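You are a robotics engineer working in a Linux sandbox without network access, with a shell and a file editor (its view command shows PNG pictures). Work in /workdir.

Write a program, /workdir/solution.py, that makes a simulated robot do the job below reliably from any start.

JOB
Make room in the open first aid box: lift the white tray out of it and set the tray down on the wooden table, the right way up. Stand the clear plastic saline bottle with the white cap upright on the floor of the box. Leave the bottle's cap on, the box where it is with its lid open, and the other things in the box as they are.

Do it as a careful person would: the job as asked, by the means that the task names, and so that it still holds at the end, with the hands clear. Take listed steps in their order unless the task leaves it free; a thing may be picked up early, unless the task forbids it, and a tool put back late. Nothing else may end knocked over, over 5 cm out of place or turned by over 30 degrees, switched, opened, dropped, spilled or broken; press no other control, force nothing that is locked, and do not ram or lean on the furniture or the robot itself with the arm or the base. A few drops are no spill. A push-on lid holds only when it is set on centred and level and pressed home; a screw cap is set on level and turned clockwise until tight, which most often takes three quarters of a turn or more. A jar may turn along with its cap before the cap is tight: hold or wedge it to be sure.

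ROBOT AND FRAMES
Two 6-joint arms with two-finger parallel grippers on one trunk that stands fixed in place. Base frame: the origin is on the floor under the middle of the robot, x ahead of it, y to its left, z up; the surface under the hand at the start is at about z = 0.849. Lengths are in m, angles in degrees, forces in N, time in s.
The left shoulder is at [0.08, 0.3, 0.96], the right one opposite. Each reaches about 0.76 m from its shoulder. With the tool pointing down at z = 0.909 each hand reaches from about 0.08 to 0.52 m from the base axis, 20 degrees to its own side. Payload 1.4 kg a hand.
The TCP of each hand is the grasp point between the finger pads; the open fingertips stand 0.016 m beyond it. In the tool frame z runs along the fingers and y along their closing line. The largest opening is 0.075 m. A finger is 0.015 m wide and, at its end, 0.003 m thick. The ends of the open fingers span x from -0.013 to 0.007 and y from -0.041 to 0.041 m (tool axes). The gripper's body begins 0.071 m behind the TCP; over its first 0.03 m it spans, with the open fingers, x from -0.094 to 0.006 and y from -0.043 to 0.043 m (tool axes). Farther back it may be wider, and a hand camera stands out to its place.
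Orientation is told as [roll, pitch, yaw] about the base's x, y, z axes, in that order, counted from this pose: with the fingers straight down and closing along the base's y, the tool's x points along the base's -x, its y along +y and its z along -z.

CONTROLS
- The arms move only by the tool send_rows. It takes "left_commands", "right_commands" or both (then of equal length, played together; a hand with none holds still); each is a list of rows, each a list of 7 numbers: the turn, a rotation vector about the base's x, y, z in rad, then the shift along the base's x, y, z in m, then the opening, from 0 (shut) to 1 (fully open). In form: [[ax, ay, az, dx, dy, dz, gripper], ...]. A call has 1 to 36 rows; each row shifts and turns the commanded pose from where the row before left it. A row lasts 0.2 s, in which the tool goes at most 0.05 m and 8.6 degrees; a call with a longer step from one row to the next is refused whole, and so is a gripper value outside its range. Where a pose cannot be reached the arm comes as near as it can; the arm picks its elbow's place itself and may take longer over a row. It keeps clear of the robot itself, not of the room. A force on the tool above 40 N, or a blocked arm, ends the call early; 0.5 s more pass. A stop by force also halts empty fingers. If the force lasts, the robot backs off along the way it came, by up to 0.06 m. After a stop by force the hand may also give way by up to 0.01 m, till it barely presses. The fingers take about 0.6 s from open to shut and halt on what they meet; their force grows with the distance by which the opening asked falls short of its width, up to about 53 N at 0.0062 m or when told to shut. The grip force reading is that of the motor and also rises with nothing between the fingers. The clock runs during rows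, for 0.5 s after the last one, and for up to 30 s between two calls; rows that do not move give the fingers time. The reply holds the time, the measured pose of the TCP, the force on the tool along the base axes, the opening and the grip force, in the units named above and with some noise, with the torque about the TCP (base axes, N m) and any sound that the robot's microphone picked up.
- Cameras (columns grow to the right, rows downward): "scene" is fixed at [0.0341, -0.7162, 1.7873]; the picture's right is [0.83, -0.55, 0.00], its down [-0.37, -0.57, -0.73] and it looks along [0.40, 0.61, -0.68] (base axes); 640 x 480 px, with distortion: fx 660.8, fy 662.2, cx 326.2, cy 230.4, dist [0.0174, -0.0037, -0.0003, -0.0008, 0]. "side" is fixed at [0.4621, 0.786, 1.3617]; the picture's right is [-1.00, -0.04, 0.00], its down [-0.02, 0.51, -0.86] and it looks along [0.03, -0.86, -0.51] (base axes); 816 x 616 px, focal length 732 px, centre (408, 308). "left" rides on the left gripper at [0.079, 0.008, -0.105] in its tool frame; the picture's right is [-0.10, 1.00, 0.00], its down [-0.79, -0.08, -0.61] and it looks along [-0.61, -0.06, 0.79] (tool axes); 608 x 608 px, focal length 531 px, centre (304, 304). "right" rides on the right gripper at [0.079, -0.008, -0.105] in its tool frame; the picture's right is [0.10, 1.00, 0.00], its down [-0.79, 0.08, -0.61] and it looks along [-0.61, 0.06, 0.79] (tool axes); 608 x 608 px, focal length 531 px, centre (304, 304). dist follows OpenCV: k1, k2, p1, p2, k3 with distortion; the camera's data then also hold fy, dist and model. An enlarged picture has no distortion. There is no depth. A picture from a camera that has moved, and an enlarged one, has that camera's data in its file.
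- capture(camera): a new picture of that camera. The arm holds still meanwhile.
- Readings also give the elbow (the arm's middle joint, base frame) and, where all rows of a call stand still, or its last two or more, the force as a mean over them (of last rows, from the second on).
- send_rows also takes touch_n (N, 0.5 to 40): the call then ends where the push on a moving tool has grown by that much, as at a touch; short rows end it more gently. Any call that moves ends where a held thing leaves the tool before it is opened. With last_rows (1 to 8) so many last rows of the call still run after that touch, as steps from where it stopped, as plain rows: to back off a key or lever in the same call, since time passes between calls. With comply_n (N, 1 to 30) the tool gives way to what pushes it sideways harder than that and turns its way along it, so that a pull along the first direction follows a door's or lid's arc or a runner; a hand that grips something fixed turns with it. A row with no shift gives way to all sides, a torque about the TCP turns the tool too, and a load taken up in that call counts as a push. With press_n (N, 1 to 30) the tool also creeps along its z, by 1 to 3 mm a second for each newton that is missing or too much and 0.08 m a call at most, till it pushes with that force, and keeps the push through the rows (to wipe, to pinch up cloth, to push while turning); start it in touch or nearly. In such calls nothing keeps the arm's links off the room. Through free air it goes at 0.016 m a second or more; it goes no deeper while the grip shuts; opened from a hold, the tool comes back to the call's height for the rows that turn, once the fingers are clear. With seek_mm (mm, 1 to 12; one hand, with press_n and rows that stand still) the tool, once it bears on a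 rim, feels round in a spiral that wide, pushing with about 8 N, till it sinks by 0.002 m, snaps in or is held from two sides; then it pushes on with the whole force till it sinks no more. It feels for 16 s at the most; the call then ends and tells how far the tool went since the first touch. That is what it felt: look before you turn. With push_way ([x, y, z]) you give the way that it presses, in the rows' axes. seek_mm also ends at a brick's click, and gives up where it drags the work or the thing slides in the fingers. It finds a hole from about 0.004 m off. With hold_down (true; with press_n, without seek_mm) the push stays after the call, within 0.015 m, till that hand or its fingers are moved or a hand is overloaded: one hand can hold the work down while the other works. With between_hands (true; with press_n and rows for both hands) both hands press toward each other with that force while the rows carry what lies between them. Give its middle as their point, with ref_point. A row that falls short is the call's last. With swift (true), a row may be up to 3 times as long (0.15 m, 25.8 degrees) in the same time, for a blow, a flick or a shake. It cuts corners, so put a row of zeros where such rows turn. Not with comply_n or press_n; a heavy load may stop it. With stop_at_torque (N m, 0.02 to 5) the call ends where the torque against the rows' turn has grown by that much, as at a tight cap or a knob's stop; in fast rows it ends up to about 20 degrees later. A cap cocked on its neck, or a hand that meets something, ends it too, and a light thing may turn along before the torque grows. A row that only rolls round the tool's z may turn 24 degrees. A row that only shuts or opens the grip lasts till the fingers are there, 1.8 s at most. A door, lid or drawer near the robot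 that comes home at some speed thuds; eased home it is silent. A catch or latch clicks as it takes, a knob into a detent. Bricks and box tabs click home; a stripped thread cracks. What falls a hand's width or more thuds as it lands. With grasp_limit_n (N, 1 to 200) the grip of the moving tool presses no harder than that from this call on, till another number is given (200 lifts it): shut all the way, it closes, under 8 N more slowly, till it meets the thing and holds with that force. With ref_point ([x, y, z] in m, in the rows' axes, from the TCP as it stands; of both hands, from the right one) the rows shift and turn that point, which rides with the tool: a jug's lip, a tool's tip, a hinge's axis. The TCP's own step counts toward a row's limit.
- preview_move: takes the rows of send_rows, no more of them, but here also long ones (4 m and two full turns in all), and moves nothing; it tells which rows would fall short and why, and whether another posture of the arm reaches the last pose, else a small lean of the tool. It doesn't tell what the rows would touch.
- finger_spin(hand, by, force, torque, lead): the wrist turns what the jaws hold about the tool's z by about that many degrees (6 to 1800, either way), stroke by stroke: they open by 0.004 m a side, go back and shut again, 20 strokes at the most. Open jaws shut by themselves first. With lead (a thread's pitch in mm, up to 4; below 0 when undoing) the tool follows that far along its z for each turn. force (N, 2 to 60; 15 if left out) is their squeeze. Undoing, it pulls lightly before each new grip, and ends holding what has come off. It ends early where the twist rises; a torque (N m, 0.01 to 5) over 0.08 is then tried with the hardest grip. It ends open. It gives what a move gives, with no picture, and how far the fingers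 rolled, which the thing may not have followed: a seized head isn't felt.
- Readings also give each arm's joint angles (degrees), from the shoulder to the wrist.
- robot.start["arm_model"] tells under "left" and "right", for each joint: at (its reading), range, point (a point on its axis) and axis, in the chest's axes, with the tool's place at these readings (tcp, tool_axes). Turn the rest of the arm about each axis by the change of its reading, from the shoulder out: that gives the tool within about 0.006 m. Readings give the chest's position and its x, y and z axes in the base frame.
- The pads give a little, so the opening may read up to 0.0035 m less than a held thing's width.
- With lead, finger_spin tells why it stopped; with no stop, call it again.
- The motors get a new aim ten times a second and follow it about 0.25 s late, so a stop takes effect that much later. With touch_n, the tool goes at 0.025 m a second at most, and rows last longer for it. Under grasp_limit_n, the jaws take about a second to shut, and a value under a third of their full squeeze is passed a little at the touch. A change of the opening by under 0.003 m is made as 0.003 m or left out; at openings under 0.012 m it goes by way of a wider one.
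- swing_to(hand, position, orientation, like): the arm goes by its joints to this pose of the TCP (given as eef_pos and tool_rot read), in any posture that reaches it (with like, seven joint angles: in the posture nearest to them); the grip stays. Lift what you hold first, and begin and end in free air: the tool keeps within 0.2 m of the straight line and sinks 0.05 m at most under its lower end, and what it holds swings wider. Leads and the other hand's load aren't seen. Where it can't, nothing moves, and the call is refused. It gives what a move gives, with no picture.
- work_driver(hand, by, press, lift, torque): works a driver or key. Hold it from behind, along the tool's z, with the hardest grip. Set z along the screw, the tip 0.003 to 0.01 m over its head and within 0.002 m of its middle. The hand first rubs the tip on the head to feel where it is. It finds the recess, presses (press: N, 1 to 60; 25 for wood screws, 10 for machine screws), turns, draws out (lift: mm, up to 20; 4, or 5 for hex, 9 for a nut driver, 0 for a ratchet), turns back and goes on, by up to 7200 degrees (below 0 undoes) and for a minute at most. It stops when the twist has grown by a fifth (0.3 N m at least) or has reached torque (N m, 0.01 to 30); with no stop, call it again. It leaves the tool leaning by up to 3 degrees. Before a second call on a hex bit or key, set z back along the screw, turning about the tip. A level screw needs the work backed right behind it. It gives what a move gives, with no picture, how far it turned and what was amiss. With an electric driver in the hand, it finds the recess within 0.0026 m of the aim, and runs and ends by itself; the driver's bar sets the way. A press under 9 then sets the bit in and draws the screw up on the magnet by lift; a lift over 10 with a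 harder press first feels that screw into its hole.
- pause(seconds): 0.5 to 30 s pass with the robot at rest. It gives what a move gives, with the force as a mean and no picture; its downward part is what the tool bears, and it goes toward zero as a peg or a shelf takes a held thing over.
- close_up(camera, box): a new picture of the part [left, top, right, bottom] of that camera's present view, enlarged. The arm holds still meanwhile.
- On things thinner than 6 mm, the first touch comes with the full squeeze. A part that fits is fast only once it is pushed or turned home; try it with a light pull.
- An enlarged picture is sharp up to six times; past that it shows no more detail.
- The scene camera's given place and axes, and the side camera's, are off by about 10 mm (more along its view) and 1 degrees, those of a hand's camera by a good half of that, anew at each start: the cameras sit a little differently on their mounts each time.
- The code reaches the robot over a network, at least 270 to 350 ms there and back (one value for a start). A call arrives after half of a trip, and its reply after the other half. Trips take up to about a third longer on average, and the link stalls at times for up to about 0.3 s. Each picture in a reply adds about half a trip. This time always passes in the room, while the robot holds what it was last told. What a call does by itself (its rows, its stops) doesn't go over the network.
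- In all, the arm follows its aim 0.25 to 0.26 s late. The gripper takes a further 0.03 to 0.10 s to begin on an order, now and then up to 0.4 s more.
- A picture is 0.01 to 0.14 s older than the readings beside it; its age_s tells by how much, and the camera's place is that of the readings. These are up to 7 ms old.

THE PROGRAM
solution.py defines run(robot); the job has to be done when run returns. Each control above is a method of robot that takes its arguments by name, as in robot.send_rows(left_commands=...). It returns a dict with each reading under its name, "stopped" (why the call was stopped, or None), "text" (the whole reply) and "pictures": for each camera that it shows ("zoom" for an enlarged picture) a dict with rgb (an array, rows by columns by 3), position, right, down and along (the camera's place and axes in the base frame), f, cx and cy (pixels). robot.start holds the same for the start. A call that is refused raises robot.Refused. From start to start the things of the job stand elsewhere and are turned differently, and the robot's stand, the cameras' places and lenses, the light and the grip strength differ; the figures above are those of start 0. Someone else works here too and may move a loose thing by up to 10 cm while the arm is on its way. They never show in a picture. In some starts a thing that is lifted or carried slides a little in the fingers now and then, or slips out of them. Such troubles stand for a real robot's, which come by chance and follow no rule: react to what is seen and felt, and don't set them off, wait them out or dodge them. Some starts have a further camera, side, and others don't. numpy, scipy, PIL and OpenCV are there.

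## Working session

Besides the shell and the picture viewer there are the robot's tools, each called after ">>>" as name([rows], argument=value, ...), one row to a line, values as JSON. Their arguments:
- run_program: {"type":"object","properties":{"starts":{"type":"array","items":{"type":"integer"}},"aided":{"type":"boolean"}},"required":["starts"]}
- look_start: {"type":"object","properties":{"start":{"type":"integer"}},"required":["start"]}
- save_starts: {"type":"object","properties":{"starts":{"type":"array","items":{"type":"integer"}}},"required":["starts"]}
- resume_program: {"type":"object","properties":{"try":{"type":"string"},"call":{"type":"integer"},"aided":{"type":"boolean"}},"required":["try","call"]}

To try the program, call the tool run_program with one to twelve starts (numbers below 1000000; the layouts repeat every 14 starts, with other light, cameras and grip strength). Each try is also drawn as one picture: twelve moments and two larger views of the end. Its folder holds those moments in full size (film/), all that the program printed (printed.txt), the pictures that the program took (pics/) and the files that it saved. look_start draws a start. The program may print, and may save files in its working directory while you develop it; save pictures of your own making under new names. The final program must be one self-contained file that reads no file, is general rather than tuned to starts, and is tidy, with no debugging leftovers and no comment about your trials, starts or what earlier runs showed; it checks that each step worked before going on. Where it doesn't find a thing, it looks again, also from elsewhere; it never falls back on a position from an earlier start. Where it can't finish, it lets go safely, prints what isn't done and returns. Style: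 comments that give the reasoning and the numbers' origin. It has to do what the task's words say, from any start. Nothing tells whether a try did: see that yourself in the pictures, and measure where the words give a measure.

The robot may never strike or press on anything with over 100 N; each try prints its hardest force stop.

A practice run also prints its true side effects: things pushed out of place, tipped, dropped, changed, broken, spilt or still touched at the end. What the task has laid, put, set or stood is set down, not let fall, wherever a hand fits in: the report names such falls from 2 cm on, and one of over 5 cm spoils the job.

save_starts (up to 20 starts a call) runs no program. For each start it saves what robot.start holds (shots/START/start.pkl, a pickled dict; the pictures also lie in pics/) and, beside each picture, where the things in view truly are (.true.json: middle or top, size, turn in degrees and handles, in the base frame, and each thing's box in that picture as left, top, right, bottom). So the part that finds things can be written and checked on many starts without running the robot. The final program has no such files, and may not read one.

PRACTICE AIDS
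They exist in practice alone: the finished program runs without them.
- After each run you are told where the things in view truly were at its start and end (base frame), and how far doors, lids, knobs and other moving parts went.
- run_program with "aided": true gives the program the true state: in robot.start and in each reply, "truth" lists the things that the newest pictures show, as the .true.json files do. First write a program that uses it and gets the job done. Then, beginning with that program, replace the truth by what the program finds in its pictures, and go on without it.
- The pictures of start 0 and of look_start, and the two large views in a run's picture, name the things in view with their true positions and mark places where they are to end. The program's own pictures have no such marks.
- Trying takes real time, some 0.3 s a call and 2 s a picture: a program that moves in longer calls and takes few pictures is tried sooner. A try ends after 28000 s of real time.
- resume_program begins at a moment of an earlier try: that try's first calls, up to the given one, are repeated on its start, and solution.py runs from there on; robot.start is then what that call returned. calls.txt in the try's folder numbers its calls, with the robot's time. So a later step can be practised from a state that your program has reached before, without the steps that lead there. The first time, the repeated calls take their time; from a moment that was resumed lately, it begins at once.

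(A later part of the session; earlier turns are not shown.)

>>> run_program(starts=[37,38,44,46,47,48,49,50,51,52,53,54], aided=true)

```text
start 37: the program ran to its end; ended at 300 s after 139 calls; force stops 0; side effects: none; picture: runs/013_start37/film.png
truly, at the start (base frame, m): white tray middle [0.552, 0.311, 0.963], turned -90.0 degrees; wooden table top [0.693, -0.192, 0.855], turned -90.0 degrees; clear saline bottle middle [0.379, -0.021, 0.924], turned 143.0 degrees; first aid box top [0.552, 0.246, 0.858], turned -90.0 degrees; green balm jar middle [0.518, 0.261, 0.883], turned -70.0 degrees; balm jar lid middle [0.518, 0.261, 0.905], turned -70.0 degrees; white tape cover middle [0.608, -0.173, 0.869], turned -70.0 degrees; tape spool middle [0.608, -0.173, 0.869], turned -70.0 degrees; first aid box middle [0.555, 0.246, 0.918], turned -90.0 degrees; dark green carton middle [0.58, 0.268, 0.889], turned -89.0 degrees; light blue carton middle [0.576, 0.224, 0.891], turned -89.0 degrees; gauze packet middle [0.685, -0.291, 0.86]; clear saline bottle cap middle [0.379, -0.021, 0.988], turned 143.0 degrees; bandage roll middle [0.702, -0.198, 0.868]; short bandage roll middle [0.747, -0.166, 0.868]; white tape cover middle [0.742, -0.125, 0.869], turned -140.0 degrees
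truly, at the end (base frame, m): white tray middle [0.56, -0.001, 0.871], turned -130.0 degrees; wooden table top [0.693, -0.192, 0.855], turned -90.0 degrees; clear saline bottle middle [0.544, 0.321, 0.927], turned -168.0 degrees; first aid box top [0.552, 0.246, 0.858], turned -90.0 degrees; clear saline bottle cap middle [0.544, 0.321, 0.991], turned -168.0 degrees; balm jar lid middle [0.518, 0.261, 0.905], turned -70.0 degrees; green balm jar middle [0.518, 0.261, 0.883], turned -70.0 degrees; first aid box middle [0.555, 0.246, 0.918], turned -90.0 degrees; dark green carton middle [0.58, 0.268, 0.889], turned -89.0 degrees; light blue carton middle [0.576, 0.224, 0.891], turned -89.0 degrees; white tape cover middle [0.608, -0.173, 0.869], turned -70.0 degrees; tape spool middle [0.608, -0.173, 0.869], turned -70.0 degrees; first aid box lid middle [0.707, 0.246, 1.048], turned to 115.0 degrees (shut 0.0, open 115.0); red carrying handle middle [0.709, 0.246, 1.02], turned to 0.1 degrees (shut 0.0, open 90.0); red latch middle [0.714, 0.246, 1.137], turned to -20.0 degrees (shut 0.0, open 80.0)
truly, parts that move: first aid box lid turns from 0 (shut) to 115 (open) degrees: 115 at the start, 115 to 115 on the way, 115 at the end; red carrying handle turns from 0 (shut) to 90 (open) degrees: 0 at the start, 0 to 0.1 on the way, 0.1 at the end; red latch turns from 0 (shut) to 80 (open) degrees: -20 at the start, -20 to -20 on the way, -20 at the end
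touch 0.006 6.9 [ 2.9 -0.7  1.4] 0.5
touch 0.006 5.1 [ 2.5 -0.9 -1.3] 0.9
Done: the tray is on the table and the bottle stands in the box.
calls 140 real 443s cpu 65s

start 38: the program ran to its end; ended at 300 s after 140 calls; force stops 0; side effects: none; picture: runs/013_start38/film.png
truly, at the start (base frame, m): white tray middle [0.51, 0.208, 0.951], turned -89.0 degrees; wooden table top [0.696, -0.111, 0.843], turned -89.0 degrees; clear saline bottle middle [0.485, -0.191, 0.912], turned 170.0 degrees; clear saline bottle cap middle [0.485, -0.191, 0.976], turned 170.0 degrees; balm jar lid middle [0.478, 0.157, 0.893], turned -69.0 degrees; green balm jar middle [0.478, 0.157, 0.871], turned -69.0 degrees; first aid box middle [0.515, 0.144, 0.906], turned -89.0 degrees; dark green carton middle [0.539, 0.166, 0.877], turned -88.0 degrees; light blue carton middle [0.537, 0.122, 0.879], turned -88.0 degrees; white tape cover middle [0.61, -0.094, 0.857], turned -69.0 degrees; tape spool middle [0.61, -0.094, 0.857], turned -69.0 degrees; gauze packet middle [0.69, -0.21, 0.848]; bandage roll middle [0.705, -0.117, 0.855]; red carrying handle middle [0.668, 0.146, 1.008], turned to 0.0 degrees (shut 0.0, open 90.0); short bandage roll middle [0.75, -0.084, 0.856]; first aid box lid middle [0.667, 0.147, 1.036], turned to 115.0 degrees (shut 0.0, open 115.0)
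truly, at the end (base frame, m): white tray middle [0.461, 0.379, 0.859], turned -170.0 degrees; wooden table top [0.696, -0.111, 0.843], turned -89.0 degrees; clear saline bottle middle [0.51, 0.214, 0.915], turned -151.0 degrees; clear saline bottle cap middle [0.51, 0.214, 0.979], turned -151.0 degrees; balm jar lid middle [0.478, 0.157, 0.893], turned -69.0 degrees; green balm jar middle [0.478, 0.157, 0.871], turned -69.0 degrees; first aid box middle [0.515, 0.144, 0.906], turned -89.0 degrees; dark green carton middle [0.539, 0.166, 0.877], turned -88.0 degrees; light blue carton middle [0.537, 0.122, 0.879], turned -88.0 degrees; first aid box lid middle [0.667, 0.147, 1.036], turned to 115.0 degrees (shut 0.0, open 115.0); red latch middle [0.673, 0.147, 1.125], turned to -20.0 degrees (shut 0.0, open 80.0)
truly, parts that move: red carrying handle turns from 0 (shut) to 90 (open) degrees: 0 at the start, 0 to 0.2 on the way, 0.2 at the end; first aid box lid turns from 0 (shut) to 115 (open) degrees: 115 at the start, 115 to 115 on the way, 115 at the end; red latch turns from 0 (shut) to 80 (open) degrees: -20 at the start, -20 to -20 on the way, -20 at the end
touch 0.006 4.6 [-0.5  2.3  3.2] 2.6
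touch 0.006 3.5 [ 2.  -0.5 -2.6] 0.5
touch 0.01 7.6 [ 3.2 -1.  -0.9] 1.0
Done: the tray is on the table and the bottle stands in the box.
calls 141 real 419s cpu 52s

start 44: the program ran to its end; ended at 311 s after 142 calls; force stops 0; side effects: none; picture: runs/013_start44/film.png
truly, at the start (base frame, m): white tray middle [0.482, 0.227, 0.954], turned -89.0 degrees; wooden table top [0.728, -0.092, 0.847], turned -89.0 degrees; clear saline bottle middle [0.408, -0.022, 0.916], turned 164.0 degrees; balm jar lid middle [0.449, 0.176, 0.897], turned -69.0 degrees; green balm jar middle [0.449, 0.176, 0.875], turned -69.0 degrees; first aid box middle [0.486, 0.162, 0.909], turned -89.0 degrees; dark green carton middle [0.511, 0.184, 0.881], turned -88.0 degrees; light blue carton middle [0.508, 0.14, 0.883], turned -88.0 degrees; clear saline bottle cap middle [0.408, -0.022, 0.979], turned 164.0 degrees; white tape cover middle [0.643, -0.074, 0.86], turned -69.0 degrees; tape spool middle [0.643, -0.074, 0.86], turned -69.0 degrees; gauze packet middle [0.722, -0.19, 0.852]; red carrying handle middle [0.64, 0.165, 1.011], turned to 0.0 degrees (shut 0.0, open 90.0); first aid box lid middle [0.639, 0.165, 1.039], turned to 115.0 degrees (shut 0.0, open 115.0); bandage roll middle [0.737, -0.098, 0.859]; red latch middle [0.645, 0.165, 1.128], turned to -20.0 degrees (shut 0.0, open 80.0)
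truly, at the end (base frame, m): white tray middle [0.478, 0.409, 0.862], turned -171.0 degrees; wooden table top [0.728, -0.092, 0.847], turned -89.0 degrees; clear saline bottle middle [0.472, 0.234, 0.919], turned -163.0 degrees; clear saline bottle cap middle [0.472, 0.234, 0.982], turned -163.0 degrees; balm jar lid middle [0.449, 0.176, 0.897], turned -69.0 degrees; green balm jar middle [0.449, 0.176, 0.875], turned -69.0 degrees; first aid box middle [0.487, 0.163, 0.909], turned -89.0 degrees; dark green carton middle [0.511, 0.185, 0.881], turned -88.0 degrees; light blue carton middle [0.508, 0.141, 0.883], turned -88.0 degrees; red carrying handle middle [0.64, 0.165, 1.011], turned to 0.1 degrees (shut 0.0, open 90.0); first aid box lid middle [0.639, 0.165, 1.039], turned to 115.0 degrees (shut 0.0, open 115.0); red latch middle [0.645, 0.166, 1.128], turned to -20.0 degrees (shut 0.0, open 80.0)
truly, parts that move: red carrying handle turns from 0 (shut) to 90 (open) degrees: 0 at the start, 0 to 0.1 on the way, 0.1 at the end; first aid box lid turns from 0 (shut) to 115 (open) degrees: 115 at the start, 115 to 115 on the way, 115 at the end; red latch turns from 0 (shut) to 80 (open) degrees: -20 at the start, -20 to -20 on the way, -20 at the end
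touch 0.006 11.5 [ 0.5 -0.8  6.1] 0.6
touch 0.006 5.4 [-1.4  0.7 -0.7] 0.1
Done: the tray is on the table and the bottle stands in the box.
calls 143 real 450s cpu 66s

start 46: the program ran to its end; ended at 414 s after 197 calls; force stops 0; side effects: none; picture: runs/013_start46/film.png
truly, at the start (base frame, m): white tray middle [0.544, 0.188, 0.965], turned -83.0 degrees; wooden table top [0.736, -0.245, 0.857], turned -83.0 degrees; clear saline bottle middle [0.508, -0.185, 0.926], turned -155.0 degrees; clear saline bottle cap middle [0.508, -0.185, 0.99], turned -155.0 degrees; white tape cover middle [0.649, -0.236, 0.871], turned -63.0 degrees; tape spool middle [0.649, -0.236, 0.871], turned -63.0 degrees; green balm jar middle [0.516, 0.135, 0.885], turned -63.0 degrees; balm jar lid middle [0.516, 0.135, 0.907], turned -63.0 degrees; first aid box middle [0.554, 0.124, 0.92], turned -83.0 degrees; dark green carton middle [0.577, 0.149, 0.891], turned -82.0 degrees; light blue carton middle [0.578, 0.104, 0.893], turned -82.0 degrees; gauze packet middle [0.739, -0.344, 0.862]; bandage roll middle [0.746, -0.25, 0.869]; short bandage roll middle [0.787, -0.212, 0.87]; white tape cover middle [0.777, -0.172, 0.871], turned -133.0 degrees; tape spool middle [0.777, -0.172, 0.871], turned -133.0 degrees
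truly, at the end (base frame, m): white tray middle [0.487, -0.102, 0.873], turned -110.0 degrees; wooden table top [0.736, -0.245, 0.857], turned -83.0 degrees; clear saline bottle middle [0.539, 0.192, 0.929], turned -99.0 degrees; first aid box top [0.551, 0.124, 0.86], turned -84.0 degrees; clear saline bottle cap middle [0.539, 0.192, 0.993], turned -99.0 degrees; balm jar lid middle [0.516, 0.135, 0.907], turned -63.0 degrees; green balm jar middle [0.516, 0.135, 0.885], turned -63.0 degrees; first aid box middle [0.554, 0.125, 0.92], turned -84.0 degrees; dark green carton middle [0.577, 0.149, 0.891], turned -82.0 degrees; light blue carton middle [0.578, 0.105, 0.893], turned -82.0 degrees
truly, parts that move: first aid box lid turns from 0 (shut) to 115 (open) degrees: 115 at the start, 115 to 115 on the way, 115 at the end; red carrying handle turns from 0 (shut) to 90 (open) degrees: 0 at the start, 0 to 0.1 on the way, 0.1 at the end; red latch turns from 0 (shut) to 80 (open) degrees: -20 at the start, -20 to -20 on the way, -20 at the end
touch 0.006 5.1 [-0.3 -0.4 -0.8] 0.4
touch 0.006 6.6 [0.6 1.  1.1] 0.5
touch 0.006 4.5 [-0.1 -4.1 -1.4] 1.0
Done: the tray is on the table and the bottle stands in the box.
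calls 198 real 602s cpu 94s

start 47: the program ran to its end; ended at 313 s after 135 calls; force stops 0; side effects: none; picture: runs/013_start47/film.png
truly, at the start (base frame, m): white tray middle [0.466, 0.105, 0.961], turned -93.0 degrees; wooden table top [0.712, -0.233, 0.853], turned -93.0 degrees; clear saline bottle middle [0.424, -0.17, 0.922], turned 157.0 degrees; first aid box top [0.462, 0.041, 0.856], turned -93.0 degrees; clear saline bottle cap middle [0.424, -0.17, 0.986], turned 157.0 degrees; green balm jar middle [0.429, 0.057, 0.881], turned -73.0 degrees; white tape cover middle [0.628, -0.209, 0.867], turned -73.0 degrees; tape spool middle [0.628, -0.209, 0.867], turned -73.0 degrees; balm jar lid middle [0.429, 0.057, 0.903], turned -73.0 degrees; dark green carton middle [0.491, 0.06, 0.887], turned -92.0 degrees; first aid box middle [0.465, 0.04, 0.916], turned -93.0 degrees; light blue carton middle [0.485, 0.017, 0.889], turned -92.0 degrees; gauze packet middle [0.698, -0.33, 0.858]; bandage roll middle [0.721, -0.239, 0.865]; red carrying handle middle [0.618, 0.032, 1.018], turned to 0.0 degrees (shut 0.0, open 90.0); short bandage roll middle [0.768, -0.209, 0.866]
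truly, at the end (base frame, m): white tray middle [0.518, -0.262, 0.869], turned -80.0 degrees; wooden table top [0.712, -0.233, 0.853], turned -93.0 degrees; clear saline bottle middle [0.465, 0.11, 0.925], turned -176.0 degrees; first aid box top [0.462, 0.041, 0.856], turned -93.0 degrees; clear saline bottle cap middle [0.465, 0.11, 0.989], turned -176.0 degrees; balm jar lid middle [0.43, 0.057, 0.903], turned -73.0 degrees; green balm jar middle [0.43, 0.057, 0.881], turned -73.0 degrees; first aid box middle [0.466, 0.04, 0.916], turned -93.0 degrees; dark green carton middle [0.491, 0.061, 0.887], turned -92.0 degrees; light blue carton middle [0.485, 0.017, 0.889], turned -92.0 degrees; white tape cover middle [0.628, -0.209, 0.867], turned -73.0 degrees; tape spool middle [0.628, -0.209, 0.867], turned -73.0 degrees; first aid box lid middle [0.617, 0.032, 1.046], turned to 115.0 degrees (shut 0.0, open 115.0)
truly, parts that move: red carrying handle turns from 0 (shut) to 90 (open) degrees: 0 at the start, 0 to 0.1 on the way, 0.1 at the end; first aid box lid turns from 0 (shut) to 115 (open) degrees: 115 at the start, 115 to 115 on the way, 115 at the end; red latch turns from 0 (shut) to 80 (open) degrees: -20 at the start, -20 to -20 on the way, -20 at the end
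touch 0.006 5.5 [ 1.8 -0.8 -0.1] 0.3
touch 0.006 4.5 [ 3.2 -5.3 -1.5] 1.0
Done: the tray is on the table and the bottle stands in the box.
calls 136 real 442s cpu 62s

start 48: the program ran to its end; ended at 295 s after 147 calls; force stops 0; side effects: none; picture: runs/013_start48/film.png
truly, at the start (base frame, m): white tray middle [0.608, 0.163, 0.966], turned -90.0 degrees; wooden table top [0.7, -0.161, 0.859], turned -90.0 degrees; clear saline bottle middle [0.462, -0.062, 0.928], turned -35.0 degrees; green balm jar middle [0.575, 0.112, 0.887], turned -70.0 degrees; balm jar lid middle [0.575, 0.112, 0.909], turned -70.0 degrees; white tape cover middle [0.615, -0.142, 0.873], turned -70.0 degrees; tape spool middle [0.615, -0.142, 0.872], turned -70.0 degrees; clear saline bottle cap middle [0.462, -0.062, 0.992], turned -35.0 degrees; first aid box middle [0.611, 0.098, 0.922], turned -90.0 degrees; gauze packet middle [0.692, -0.259, 0.864]; dark green carton middle [0.636, 0.119, 0.893], turned -89.0 degrees; light blue carton middle [0.633, 0.075, 0.895], turned -89.0 degrees; bandage roll middle [0.709, -0.167, 0.871]; short bandage roll middle [0.755, -0.134, 0.872]; white tape cover middle [0.75, -0.093, 0.873], turned -140.0 degrees; tape spool middle [0.75, -0.093, 0.872], turned -140.0 degrees
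truly, at the end (base frame, m): white tray middle [0.557, 0.349, 0.874], turned -98.0 degrees; wooden table top [0.7, -0.161, 0.859], turned -90.0 degrees; clear saline bottle middle [0.603, 0.17, 0.931], turned -6.0 degrees; first aid box top [0.608, 0.098, 0.862], turned -90.0 degrees; clear saline bottle cap middle [0.603, 0.17, 0.995], turned -6.0 degrees; balm jar lid middle [0.575, 0.113, 0.909], turned -70.0 degrees; green balm jar middle [0.575, 0.113, 0.887], turned -70.0 degrees; first aid box middle [0.612, 0.098, 0.922], turned -90.0 degrees; dark green carton middle [0.636, 0.12, 0.893], turned -89.0 degrees; light blue carton middle [0.633, 0.076, 0.895], turned -89.0 degrees; red carrying handle middle [0.765, 0.098, 1.024], turned to 0.2 degrees (shut 0.0, open 90.0); first aid box lid middle [0.764, 0.098, 1.051], turned to 115.0 degrees (shut 0.0, open 115.0); red latch middle [0.77, 0.098, 1.141], turned to -20.0 degrees (shut 0.0, open 80.0)
truly, parts that move: first aid box lid turns from 0 (shut) to 115 (open) degrees: 115 at the start, 115 to 115 on the way, 115 at the end; red carrying handle turns from 0 (shut) to 90 (open) degrees: 0 at the start, 0 to 0.2 on the way, 0.2 at the end; red latch turns from 0 (shut) to 80 (open) degrees: -20 at the start, -20 to -20 on the way, -20 at the end
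touch 0.006 5.8 [4.2 1.  0.2] 0.9
touch 0.006 4.0 [ 1.4 -1.6 -1.5] 0.4
touch 0.01 9.3 [ 3.8 -3.7 -1.1] 1.1
Done: the tray is on the table and the bottle stands in the box.
calls 148 real 439s cpu 60s

start 49: the program ran to its end; ended at 294 s after 138 calls; force stops 0; side effects: none; picture: runs/013_start49/film.png
truly, at the start (base frame, m): white tray middle [0.593, 0.228, 0.96], turned -96.0 degrees; wooden table top [0.697, -0.14, 0.853], turned -96.0 degrees; clear saline bottle middle [0.456, -0.137, 0.922], turned -64.0 degrees; first aid box top [0.587, 0.164, 0.856], turned -96.0 degrees; green balm jar middle [0.555, 0.182, 0.881], turned -76.0 degrees; clear saline bottle cap middle [0.456, -0.137, 0.986], turned -64.0 degrees; first aid box middle [0.59, 0.163, 0.916], turned -96.0 degrees; dark green carton middle [0.617, 0.182, 0.887], turned -95.0 degrees; light blue carton middle [0.609, 0.139, 0.889], turned -95.0 degrees; white tape cover middle [0.614, -0.112, 0.867], turned -76.0 degrees; tape spool middle [0.614, -0.112, 0.866], turned -76.0 degrees; gauze packet middle [0.678, -0.237, 0.858]; bandage roll middle [0.705, -0.147, 0.865]; red carrying handle middle [0.742, 0.147, 1.018], turned to 0.0 degrees (shut 0.0, open 90.0); short bandage roll middle [0.754, -0.119, 0.866]; bandage roll middle [0.806, -0.277, 0.865]
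truly, at the end (base frame, m): white tray middle [0.549, 0.39, 0.868], turned -90.0 degrees; wooden table top [0.697, -0.14, 0.853], turned -96.0 degrees; clear saline bottle middle [0.59, 0.234, 0.925], turned -23.0 degrees; first aid box top [0.587, 0.164, 0.856], turned -96.0 degrees; clear saline bottle cap middle [0.59, 0.234, 0.989], turned -23.0 degrees; balm jar lid middle [0.555, 0.182, 0.903], turned -76.0 degrees; green balm jar middle [0.555, 0.182, 0.881], turned -76.0 degrees; first aid box middle [0.59, 0.163, 0.916], turned -96.0 degrees; dark green carton middle [0.617, 0.182, 0.887], turned -95.0 degrees; light blue carton middle [0.609, 0.139, 0.889], turned -95.0 degrees
truly, parts that move: red carrying handle turns from 0 (shut) to 90 (open) degrees: 0 at the start, 0 to 0.1 on the way, 0.1 at the end; first aid box lid turns from 0 (shut) to 115 (open) degrees: 115 at the start, 115 to 115 on the way, 115 at the end; red latch turns from 0 (shut) to 80 (open) degrees: -20 at the start, -20 to -20 on the way, -20 at the end
touch 0.006 5.9 [1.8 1.2 0.5] 0.8
touch 0.006 4.7 [ 5.9 -5.8 -1.3] 1.4
Done: the tray is on the table and the bottle stands in the box.
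calls 139 real 419s cpu 58s

start 50: the program ran to its end; ended at 334 s after 162 calls; force stops 0; side effects: none; picture: runs/013_start50/film.png
truly, at the start (base frame, m): white tray middle [0.54, 0.203, 0.947], turned -95.0 degrees; wooden table top [0.646, -0.188, 0.84], turned -95.0 degrees; clear saline bottle middle [0.441, -0.221, 0.909], turned 86.0 degrees; clear saline bottle cap middle [0.441, -0.221, 0.973], turned 86.0 degrees; balm jar lid middle [0.502, 0.156, 0.89], turned -75.0 degrees; green balm jar middle [0.502, 0.156, 0.868], turned -75.0 degrees; first aid box middle [0.537, 0.138, 0.903], turned -95.0 degrees; white tape cover middle [0.563, -0.162, 0.854], turned -75.0 degrees; tape spool middle [0.563, -0.162, 0.853], turned -75.0 degrees; dark green carton middle [0.564, 0.158, 0.874], turned -94.0 degrees; light blue carton middle [0.556, 0.114, 0.876], turned -94.0 degrees; gauze packet middle [0.629, -0.286, 0.845]; bandage roll middle [0.654, -0.195, 0.852]; short bandage roll middle [0.702, -0.167, 0.853]; white tape cover middle [0.701, -0.126, 0.854], turned -145.0 degrees; tape spool middle [0.701, -0.126, 0.853], turned -145.0 degrees
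truly, at the end (base frame, m): white tray middle [0.389, -0.064, 0.855], turned 170.0 degrees; wooden table top [0.646, -0.188, 0.84], turned -95.0 degrees; clear saline bottle middle [0.538, 0.211, 0.912], turned 129.0 degrees; first aid box top [0.534, 0.139, 0.843], turned -95.0 degrees; clear saline bottle cap middle [0.538, 0.211, 0.976], turned 129.0 degrees; balm jar lid middle [0.502, 0.156, 0.89], turned -75.0 degrees; green balm jar middle [0.502, 0.156, 0.868], turned -75.0 degrees; first aid box middle [0.538, 0.139, 0.903], turned -95.0 degrees; dark green carton middle [0.564, 0.158, 0.874], turned -94.0 degrees; white tape cover middle [0.563, -0.162, 0.854], turned -75.0 degrees; tape spool middle [0.563, -0.162, 0.853], turned -75.0 degrees; light blue carton middle [0.557, 0.114, 0.876], turned -94.0 degrees; gauze packet middle [0.629, -0.286, 0.845]
truly, parts that move: first aid box lid turns from 0 (shut) to 115 (open) degrees: 115 at the start, 115 to 115 on the way, 115 at the end; red carrying handle turns from 0 (shut) to 90 (open) degrees: 0 at the start, 0 to 0.2 on the way, 0.2 at the end; red latch turns from 0 (shut) to 80 (open) degrees: -20 at the start, -20 to -20 on the way, -20 at the end
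Trouble: the place for the tray is taken.
touch 0.006 7.0 [1.5 2.6 1.5] 0.7
touch 0.006 3.6 [ 2.6 -2.8 -1.8] 0.6
touch 0.01 8.6 [ 2.8 -2.5 -1.1] 0.5
Done: the tray is on the table and the bottle stands in the box.
calls 163 real 491s cpu 73s

start 51: the program ran to its end; ended at 301 s after 145 calls; force stops 0; side effects: none; picture: runs/013_start51/film.png
truly, at the start (base frame, m): white tray middle [0.552, 0.311, 0.957], turned -90.0 degrees; wooden table top [0.693, -0.192, 0.849], turned -90.0 degrees; clear saline bottle middle [0.379, -0.021, 0.918], turned 143.0 degrees; green balm jar middle [0.518, 0.261, 0.877], turned -70.0 degrees; balm jar lid middle [0.518, 0.261, 0.899], turned -70.0 degrees; white tape cover middle [0.608, -0.173, 0.863], turned -70.0 degrees; tape spool middle [0.608, -0.173, 0.863], turned -70.0 degrees; first aid box middle [0.555, 0.246, 0.912], turned -90.0 degrees; dark green carton middle [0.58, 0.268, 0.883], turned -89.0 degrees; light blue carton middle [0.576, 0.224, 0.885], turned -89.0 degrees; gauze packet middle [0.685, -0.291, 0.854]; clear saline bottle cap middle [0.379, -0.021, 0.982], turned 143.0 degrees; bandage roll middle [0.702, -0.198, 0.861]; short bandage roll middle [0.747, -0.166, 0.862]; white tape cover middle [0.742, -0.125, 0.863], turned -140.0 degrees; tape spool middle [0.742, -0.125, 0.863], turned -140.0 degrees
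truly, at the end (base frame, m): white tray middle [0.647, 0.005, 0.865], turned -120.0 degrees; wooden table top [0.693, -0.192, 0.849], turned -90.0 degrees; clear saline bottle middle [0.548, 0.319, 0.921], turned -168.0 degrees; clear saline bottle cap middle [0.548, 0.319, 0.985], turned -168.0 degrees; balm jar lid middle [0.52, 0.262, 0.899], turned -70.0 degrees; green balm jar middle [0.52, 0.262, 0.877], turned -70.0 degrees; first aid box middle [0.556, 0.247, 0.912], turned -90.0 degrees; dark green carton middle [0.581, 0.268, 0.883], turned -89.0 degrees; light blue carton middle [0.577, 0.224, 0.885], turned -89.0 degrees; white tape cover middle [0.608, -0.173, 0.863], turned -70.0 degrees; tape spool middle [0.608, -0.173, 0.863], turned -70.0 degrees; first aid box lid middle [0.708, 0.246, 1.041], turned to 115.0 degrees (shut 0.0, open 115.0)
truly, parts that move: first aid box lid turns from 0 (shut) to 115 (open) degrees: 115 at the start, 115 to 115 on the way, 115 at the end; red carrying handle turns from 0 (shut) to 90 (open) degrees: 0 at the start, 0 to 0.2 on the way, 0.2 at the end; red latch turns from 0 (shut) to 80 (open) degrees: -20 at the start, -20 to -20 on the way, -20 at the end
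touch 0.006 4.8 [ 0.7  1.  -0.2] 0.5
touch 0.006 3.6 [ 0.1  0.6 -1.9] 0.3
touch 0.01 8.6 [ 3.1 -2.4 -1.4] 1.1
Done: the tray is on the table and the bottle stands in the box.
calls 146 real 423s cpu 56s

start 52: the program ran to its end; ended at 299 s after 142 calls; force stops 0; side effects: none; picture: runs/013_start52/film.png
truly, at the start (base frame, m): white tray middle [0.51, 0.208, 0.966], turned -89.0 degrees; wooden table top [0.696, -0.111, 0.858], turned -89.0 degrees; clear saline bottle middle [0.485, -0.191, 0.927], turned 170.0 degrees; clear saline bottle cap middle [0.485, -0.191, 0.991], turned 170.0 degrees; green balm jar middle [0.478, 0.157, 0.886], turned -69.0 degrees; balm jar lid middle [0.478, 0.157, 0.908], turned -69.0 degrees; first aid box middle [0.515, 0.144, 0.921], turned -89.0 degrees; dark green carton middle [0.539, 0.166, 0.892], turned -88.0 degrees; light blue carton middle [0.537, 0.122, 0.894], turned -88.0 degrees; white tape cover middle [0.61, -0.094, 0.872], turned -69.0 degrees; tape spool middle [0.61, -0.094, 0.872], turned -69.0 degrees; gauze packet middle [0.69, -0.21, 0.863]; bandage roll middle [0.705, -0.117, 0.87]; short bandage roll middle [0.75, -0.084, 0.871]; red carrying handle middle [0.668, 0.146, 1.023], turned to 0.0 degrees (shut 0.0, open 90.0); first aid box lid middle [0.667, 0.147, 1.05], turned to 115.0 degrees (shut 0.0, open 115.0)
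truly, at the end (base frame, m): white tray middle [0.445, 0.39, 0.874], turned -110.0 degrees; wooden table top [0.696, -0.111, 0.858], turned -89.0 degrees; clear saline bottle middle [0.504, 0.216, 0.93], turned -151.0 degrees; first aid box top [0.512, 0.144, 0.861], turned -89.0 degrees; clear saline bottle cap middle [0.504, 0.216, 0.994], turned -151.0 degrees; balm jar lid middle [0.478, 0.157, 0.908], turned -69.0 degrees; green balm jar middle [0.478, 0.157, 0.886], turned -69.0 degrees; first aid box middle [0.515, 0.144, 0.921], turned -89.0 degrees; dark green carton middle [0.539, 0.166, 0.892], turned -88.0 degrees; light blue carton middle [0.537, 0.122, 0.894], turned -88.0 degrees; red carrying handle middle [0.668, 0.147, 1.023], turned to 0.1 degrees (shut 0.0, open 90.0); first aid box lid middle [0.667, 0.147, 1.05], turned to 115.0 degrees (shut 0.0, open 115.0); red latch middle [0.673, 0.147, 1.14], turned to -20.0 degrees (shut 0.0, open 80.0)
truly, parts that move: red carrying handle turns from 0 (shut) to 90 (open) degrees: 0 at the start, 0 to 0.1 on the way, 0.1 at the end; first aid box lid turns from 0 (shut) to 115 (open) degrees: 115 at the start, 115 to 115 on the way, 115 at the end; red latch turns from 0 (shut) to 80 (open) degrees: -20 at the start, -20 to -20 on the way, -20 at the end
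touch 0.006 6.7 [2.9 2.  1.6] 0.9
touch 0.006 5.1 [ 1.5 -3.9 -0.6] 1.2
Done: the tray is on the table and the bottle stands in the box.
calls 143 real 417s cpu 60s

start 53: the program ran to its end; ended at 297 s after 137 calls; force stops 0; side effects: none; picture: runs/013_start53/film.png
truly, at the start (base frame, m): white tray middle [0.482, 0.169, 0.966], turned -87.0 degrees; wooden table top [0.684, -0.144, 0.859], turned -87.0 degrees; clear saline bottle middle [0.392, -0.172, 0.928], turned -57.0 degrees; clear saline bottle cap middle [0.392, -0.172, 0.991], turned -57.0 degrees; green balm jar middle [0.451, 0.117, 0.887], turned -67.0 degrees; balm jar lid middle [0.451, 0.117, 0.909], turned -67.0 degrees; dark green carton middle [0.512, 0.127, 0.893], turned -86.0 degrees; first aid box middle [0.489, 0.105, 0.921], turned -87.0 degrees; light blue carton middle [0.511, 0.083, 0.895], turned -86.0 degrees; white tape cover middle [0.598, -0.13, 0.872], turned -67.0 degrees; tape spool middle [0.598, -0.13, 0.872], turned -67.0 degrees; gauze packet middle [0.681, -0.243, 0.864]; bandage roll middle [0.693, -0.15, 0.871]; red carrying handle middle [0.642, 0.112, 1.023], turned to 0.0 degrees (shut 0.0, open 90.0); first aid box lid middle [0.641, 0.113, 1.051], turned to 115.0 degrees (shut 0.0, open 115.0); short bandage roll middle [0.737, -0.115, 0.871]
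truly, at the end (base frame, m): white tray middle [0.428, 0.35, 0.874], turned -110.0 degrees; wooden table top [0.684, -0.144, 0.859], turned -87.0 degrees; clear saline bottle middle [0.479, 0.174, 0.931], turned -19.0 degrees; clear saline bottle cap middle [0.479, 0.174, 0.994], turned -19.0 degrees; balm jar lid middle [0.451, 0.117, 0.909], turned -67.0 degrees; green balm jar middle [0.451, 0.117, 0.887], turned -67.0 degrees; first aid box middle [0.489, 0.105, 0.921], turned -87.0 degrees; dark green carton middle [0.513, 0.128, 0.893], turned -86.0 degrees; light blue carton middle [0.511, 0.083, 0.895], turned -86.0 degrees; first aid box lid middle [0.641, 0.113, 1.051], turned to 115.0 degrees (shut 0.0, open 115.0); red latch middle [0.647, 0.113, 1.14], turned to -20.0 degrees (shut 0.0, open 80.0); red carrying handle middle [0.642, 0.112, 1.023], turned to 0.1 degrees (shut 0.0, open 90.0); white tape cover middle [0.598, -0.13, 0.872], turned -67.0 degrees; tape spool middle [0.598, -0.13, 0.872], turned -67.0 degrees
truly, parts that move: red carrying handle turns from 0 (shut) to 90 (open) degrees: 0 at the start, 0 to 0.1 on the way, 0.1 at the end; first aid box lid turns from 0 (shut) to 115 (open) degrees: 115 at the start, 115 to 115 on the way, 115 at the end; red latch turns from 0 (shut) to 80 (open) degrees: -20 at the start, -20 to -20 on the way, -20 at the end
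touch 0.006 6.0 [4.8 2.2 0.7] 1.1
touch 0.006 4.3 [ 3.4 -5.4 -2.1] 1.1
Done: the tray is on the table and the bottle stands in the box.
calls 138 real 431s cpu 64s

start 54: the program ran to its end; ended at 284 s after 132 calls; force stops 0; side effects: none; picture: runs/013_start54/film.png
truly, at the start (base frame, m): white tray middle [0.502, 0.095, 0.962], turned -96.0 degrees; wooden table top [0.715, -0.252, 0.855], turned -96.0 degrees; clear saline bottle middle [0.435, -0.258, 0.924], turned 173.0 degrees; first aid box top [0.496, 0.03, 0.858], turned -96.0 degrees; clear saline bottle cap middle [0.435, -0.258, 0.988], turned 173.0 degrees; green balm jar middle [0.464, 0.048, 0.883], turned -76.0 degrees; balm jar lid middle [0.464, 0.048, 0.905], turned -76.0 degrees; dark green carton middle [0.526, 0.049, 0.889], turned -95.0 degrees; first aid box middle [0.499, 0.03, 0.918], turned -96.0 degrees; light blue carton middle [0.518, 0.005, 0.891], turned -95.0 degrees; white tape cover middle [0.632, -0.224, 0.869], turned -76.0 degrees; tape spool middle [0.632, -0.224, 0.868], turned -76.0 degrees; gauze packet middle [0.697, -0.349, 0.86]; red carrying handle middle [0.652, 0.014, 1.02], turned to 0.0 degrees (shut 0.0, open 90.0); first aid box lid middle [0.651, 0.015, 1.047], turned to 115.0 degrees (shut 0.0, open 115.0); bandage roll middle [0.723, -0.259, 0.867]
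truly, at the end (base frame, m): white tray middle [0.519, 0.268, 0.87], turned -100.0 degrees; wooden table top [0.715, -0.252, 0.855], turned -96.0 degrees; clear saline bottle middle [0.501, 0.102, 0.927], turned -172.0 degrees; first aid box top [0.496, 0.03, 0.858], turned -96.0 degrees; clear saline bottle cap middle [0.501, 0.102, 0.991], turned -172.0 degrees; balm jar lid middle [0.464, 0.048, 0.905], turned -76.0 degrees; green balm jar middle [0.464, 0.048, 0.883], turned -76.0 degrees; first aid box middle [0.499, 0.03, 0.918], turned -96.0 degrees; dark green carton middle [0.526, 0.049, 0.889], turned -95.0 degrees; light blue carton middle [0.518, 0.006, 0.891], turned -95.0 degrees
truly, parts that move: red carrying handle turns from 0 (shut) to 90 (open) degrees: 0 at the start, 0 to 0.1 on the way, 0.1 at the end; first aid box lid turns from 0 (shut) to 115 (open) degrees: 115 at the start, 115 to 115 on the way, 115 at the end; red latch turns from 0 (shut) to 80 (open) degrees: -20 at the start, -20 to -20 on the way, -20 at the end
touch 0.006 6.2 [1.7 0.7 0.4] 0.5
touch 0.006 4.7 [ 1.8  1.7 -1.8] 0.3
Done: the tray is on the table and the bottle stands in the box.
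calls 133 real 411s cpu 55s
```

```bash
cd /workdir/dev && wc -l src/*.py && cat mk.sh && ls ../runs | tail -30 && cat src/00_doc.py && cat src/90_job.py
```

```text
    1 src/00_doc.py
  109 src/10_geometry.py
  225 src/20_shapes.py
  121 src/30_picture.py
  101 src/40_arm.py
  387 src/50_world.py
  188 src/60_space.py
  153 src/70_body.py
  219 src/80_eyes.py
  190 src/85_plans.py
  265 src/90_job.py
 1959 total
#!/bin/bash
# mk.sh [dev|noside|final] [things to drop on purpose]
cd /workdir/dev
cat src/*.py > ../solution.py
if [ "$1" != final ]; then
  if [ "$1" = noside ]; then echo "NOSIDE=True" >> ../solution.py; else echo "NOSIDE=False" >> ../solution.py; fi
  echo "INJECT='$2'.split()" >> ../solution.py
  cat devlog.py >> ../solution.py
fi
python3 -m py_compile ../solution.py && wc -l ../solution.py
011_start14
011_start15
011_start19
011_start20
011_start23
011_start25
012_start34
012_start35
012_start36
012_start37
012_start38
012_start39
012_start40
012_start41
012_start42
012_start43
012_start44
012_start45
013_start37
013_start38
013_start44
013_start46
013_start47
013_start48
013_start49
013_start50
013_start51
013_start52
013_start53
013_start54
"""Lift the tray out of the first aid box, then stand the saline bottle in the box."""
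# ----------------------------------------------------------------------------
# The job.
# ----------------------------------------------------------------------------

class Job:
    # The gaps that the fingers read on a 2 mm wall, and on the 28 mm cap or the 49 mm body.
    HELD = {"tray": (1 * MM, 6 * MM), "bottle": (22 * MM, 54 * MM)}

    def __init__(self, robot):
        self.world = World(robot.start)
        self.space = Space(self.world)
        self.body = Body(robot, self.world, self.space)
        self.eyes = Eyes(self.world, self.space, self.body)
        self.planner = Planner(self.world, self.space)
        self.plan = None  # the move under way
        for hand in HANDS:
            self.world.sight_fingers(Picture(hand, robot.start["pictures"][hand]))

    # -- handling

    def pick(self):
        world, body = self.world, self.body
        name, hand, grip, _ = self.plan

        def tool(above):
            return shifted(world.frame(name) @ inv(grip), UP * above)

        self.eyes.calibrate(hand)
        body.fingers(hand, self.planner.opening(name, grip))
        body.travel(hand, body.posture(hand, tool(HOVER)))
        # Look before every stage: the thing may have been moved meanwhile.
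        for above, below in ((HOVER, 0.03), (0.03, 0), (0, 0)):
            before = tool(0)[:3, 3]
            by_hand = self.eyes.look(hand, name)
            seen = by_hand or self.eyes.confirm(name)
            if seen is None and above:  # at the last, the hand's camera sees too little of it
                seen = by_hand
            if seen is False or norm(tool(0)[:3, 3] - before) > 0.008 + above / 4:
                world.forget(name)
                raise Trouble(f"the {name} is not where it was")
            body.move(hand, tool(above), within=3 * MM + above / 20)
            body.move(hand, tool(below), within=2.5 * MM + below / 20)
        to_hang = is_lying(name, world.frame(name)) and not by_the_body(name, grip)
        body.fingers(hand, 0, body.LIGHT if to_hang else body.FIRM)
        if not self.holds(hand, name):
            raise Trouble(f"the fingers missed the {name}")
        away = np.zeros(3)
        if (name, world.parent(name)) == ("tray", "box"):  # off the box's end wall
            away = -6 * MM * world.frame(name)[:3, 1]
        world.take(hand, name, inv(grip)[:3, 3])
        if to_hang:  # raised by its cap, it turns between the pads till it hangs
            body.trace(hand, self.space.way_up(hand, world.joints(hand), 0.12), 0.006)
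            body.fingers(hand, 0, body.FIRM)
        else:
            body.move(hand, shifted(world.frame(hand), UP * HOVER + away), pace=0.005)

    def holds(self, hand, name):
        """Whether the fingers have shut on something of this thing's width."""
        arm, (least, most) = self.world.arms[hand], self.HELD[name]
        for _ in range(3):
            if arm.read_squeeze(self.world.reading) < self.body.squeeze[hand] / 3:
                self.body.fingers(hand, 0)  # they are still closing
        return least < arm.read_gap(self.world.reading) < most

    def check_load(self, hand, name, pressed=0):
        """Feel that the thing is still in the fingers, and see how it sits there now."""
        if not self.holds(hand, name):
            raise Trouble(f"the {name} has left the fingers")
        if not self.eyes.see_load(hand, name, pressed):
            raise Trouble(f"the {name} is not seen in the fingers")

    def places_for(self, name):
        """The planned place, and others in case the grip has slid or the place is taken."""
        planner, planned = self.planner, self.plan.place
        near = (self.world.frame(planned.parent) @ planned.frame)[:3, 3]
        if planned.parent == "box":
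            yield from planner.floor_places()
            near = self.handy_spot()
        elif planner.is_free(name, planned):
            yield planned
        yield from planner.table_places(name, near)

    def check_place(self, name, place):
        """Make sure that nothing has been moved while the load was on its way."""
        for other in self.world.things():
            if other != name and self.eyes.confirm(other) is False:
                self.world.forget(other)
                raise Trouble(f"the {other} is not where it was")
        if place.parent == "table":
            self.eyes.glance_at_table()
            if not self.planner.is_free(name, place):
                raise Trouble(f"the place for the {name} is taken")

    def tilt_at(self, place):
        """How far the load will be tipped when it lands. The hand makes up for a little."""
        if place.lean is None:
            return 0
        tilt = lean_of(self.world.grip(self.plan.name)) - place.lean
        return tilt if abs(tilt) > 4 else 0

    def tool_over(self, place, above, levelled=0):
        """The tool's pose with the load so high over a place, and that part of its tilt undone."""
        name, tilt = self.plan.name, self.tilt_at(place)
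        goal = shifted(self.world.frame(place.parent) @ place.frame, UP * above)
        grip = pivoted(self.world.grip(name), -levelled * tilt)
        return landing(name, goal, grip, (1 - levelled) * tilt)

    def put_down(self):
        world, body = self.world, self.body
        name, hand = self.plan[:2]
        self.check_load(hand, name)
        place = self.planner.first_served(hand, name, world.grip(name), self.places_for(name))
        if place is None:
            raise Trouble(f"no place for the {name} is within reach")
        body.travel(hand, body.posture(hand, self.tool_over(place, place.hover)))
        heights = [place.hover, *(z for z in (0.085, 0.04, 0.012) if z < place.hover - 0.03)]
        for above, below in zip(heights, heights[1:] + [0.01]):
            self.check_load(hand, name)
            if above == place.hover:
                self.check_place(name, place)
            if norm(step_between(world.frame(hand), self.tool_over(place, above))[3:]) > 0.03:
                raise Trouble(f"the {name} has slid so far that its way must be planned anew")
            body.move(hand, self.tool_over(place, above), within=5 * MM)
            body.move(hand, self.tool_over(place, below), within=4 * MM + below / 20, pace=0.006)
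        self.settle(place)
        self.let_go(hand)
        if is_lying(name, place.frame):  # it may roll
            world.forget(name)
        else:
            world.release(name, place.parent)
            self.eyes.fallen.discard(name)
        body.rise(hand)

    def let_go(self, hand):
        self.body.fingers(hand, self.world.arms[hand].read_gap(self.world.reading) + 0.018)

    def settle(self, place):
        """Lower the load the last centimetre, till it rests level on its place."""
        world, body = self.world, self.body
        name, hand = self.plan[:2]
        # Joint friction swamps the force reading at such small loads, so the touch is told
        # from the hand staying behind its aim. The soft arm then presses with a newton or two.
        for depth in (0.006, 0.01, 0.014, 0.018):
            path = [self.tool_over(place, -depth, part) for part in np.linspace(0, 1, 9)]
            body.straight(hand, path[0], 0.002, touching=True)
            tilt = self.tilt_at(place)
            if tilt:
                body.fingers(hand, 0, body.LIGHT)
                body.trace(hand, [body.posture(hand, tool) for tool in path], 0.004, touching=True)
                body.fingers(hand, 0, body.FIRM)
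            behind = world.frame(hand)[2, 3] - path[-1][2, 3]
            self.check_load(hand, name, pressed=-tilt)
            rest = inv(world.frame(place.parent) @ place.frame) @ world.frame(name)
            print("touch", depth, round(behind / MM, 1), rest[:3, 3] / MM, round(tilt_of(rest), 1))
            if behind > 0.004 and rest[2, 3] < 0.012 and tilt_of(rest) < 6:
                return
        raise Trouble(f"the {name} has not come to rest on its place")

    # -- what to do next

    def tray_is_out(self):
        return self.world.parent("tray") == "table" and "tray" not in self.eyes.fallen

    def bottle_is_in(self):
        return self.world.parent("bottle") == "box" and "bottle" not in self.eyes.fallen

    def plan_tray(self):
        """Take the tray to the table; where there is no room for it, make some first."""
        planner, world = self.planner, self.world
        self.eyes.survey_table()
        for spare in (0.022, 0.014):  # a load lands within 6 mm or so of its aim
            places = planner.table_places("tray", world.frame("tray")[:3, 3], spare)
            plan = planner.plan("tray", places)
            if plan:
                return plan
        reserved = planner.place_without_bottle()
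        return reserved and planner.plan("bottle", planner.table_places(
            "bottle", self.handy_spot(), reserved=reserved))

    def plan_bottle(self):
        """Take the bottle to the box; if no one grip serves both ends, stand it nearer first."""
        planner = self.planner
        self.eyes.glance_at_table()
        plan = None
        if tilt_of(self.world.frame("bottle")) < 10:
            self.eyes.survey_floor()
            plan = planner.plan("bottle", planner.floor_places())
        return plan or planner.plan("bottle", planner.table_places("bottle", self.handy_spot(), 0.02))

    def handy_spot(self):
        """A point that the arm nearer the box reaches with ease, toward the other arm."""
        box = self.world.frame("box")[:3, 3]
        arm = min(self.world.arms.values(), key=lambda arm: norm(arm.base - box))
        return arm.base + turn("z", -40 * arm.side) @ (0.45, 0, 0)

    def step(self):
        """See how things stand, and make the move that comes next. True if none is left."""
        world = self.world
        for hand in HANDS:
            self.get_clear(hand)
        self.body.park_free_hands()
        holding = any(world.load(hand) for hand in HANDS)
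        for name in SHAPES:
            if not holding or name not in world.things():
                self.eyes.locate(name)
        for name in ("tray", "bottle"):
            self.space.map_under(name)
        if not holding:
            if self.tray_is_out() and self.bottle_is_in():
                return True
            self.plan = self.plan_bottle() if self.tray_is_out() else self.plan_tray()
            if self.plan is None:
                raise Trouble("no grip and place go together")
            self.pick()
        self.put_down()
        return False

    def get_clear(self, hand):
        """From wherever a hand has stopped: settle what it holds, and raise it."""
        world, body, name = self.world, self.body, self.world.load(hand)
        if name and not self.holds(hand, name):
            world.forget(name)
            self.eyes.fallen.add(name)
        if not world.load(hand) and body.gap[hand] == 0:
            self.let_go(hand)
        if not body.is_parked(hand):
            body.rise(hand)

    def lower_to_rest(self, hand):
        """Go straight down till the hand stays behind its aim."""
        aim = self.world.frame(hand)
        while aim[2, 3] > self.world.frame("table")[2, 3]:
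            aim = shifted(aim, -0.01 * UP)
            if self.body.straight(hand, aim, 0.004, touching=True)[5] < -0.01:
                return

    def give_up(self):
        """Set down what is still held, take the hands away, and tell what isn't done."""
        for hand in HANDS:
            if self.world.load(hand):
                with suppress(Trouble):
                    self.lower_to_rest(hand)
                self.world.forget(self.world.load(hand))
            with suppress(Trouble):
                self.get_clear(hand)
                self.body.park(hand)
        if not self.tray_is_out():
            print("Not done: the tray has not been seen standing on the table.")
        if not self.bottle_is_in():
            print("Not done: the bottle has not been seen standing in the box.")


def run(robot):
    job, troubles = Job(robot), Counter()
    for _ in range(12):  # the job takes three steps; the others are for troubles
        try:
            if job.step():
                print("Done: the tray is on the table and the bottle stands in the box.")
                return
        except Trouble as trouble:
            print(f"Trouble: {trouble}.")
            troubles[str(trouble)] += 1
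            if troubles[str(trouble)] == 4:  # that is no longer chance
                break
    job.give_up()
```

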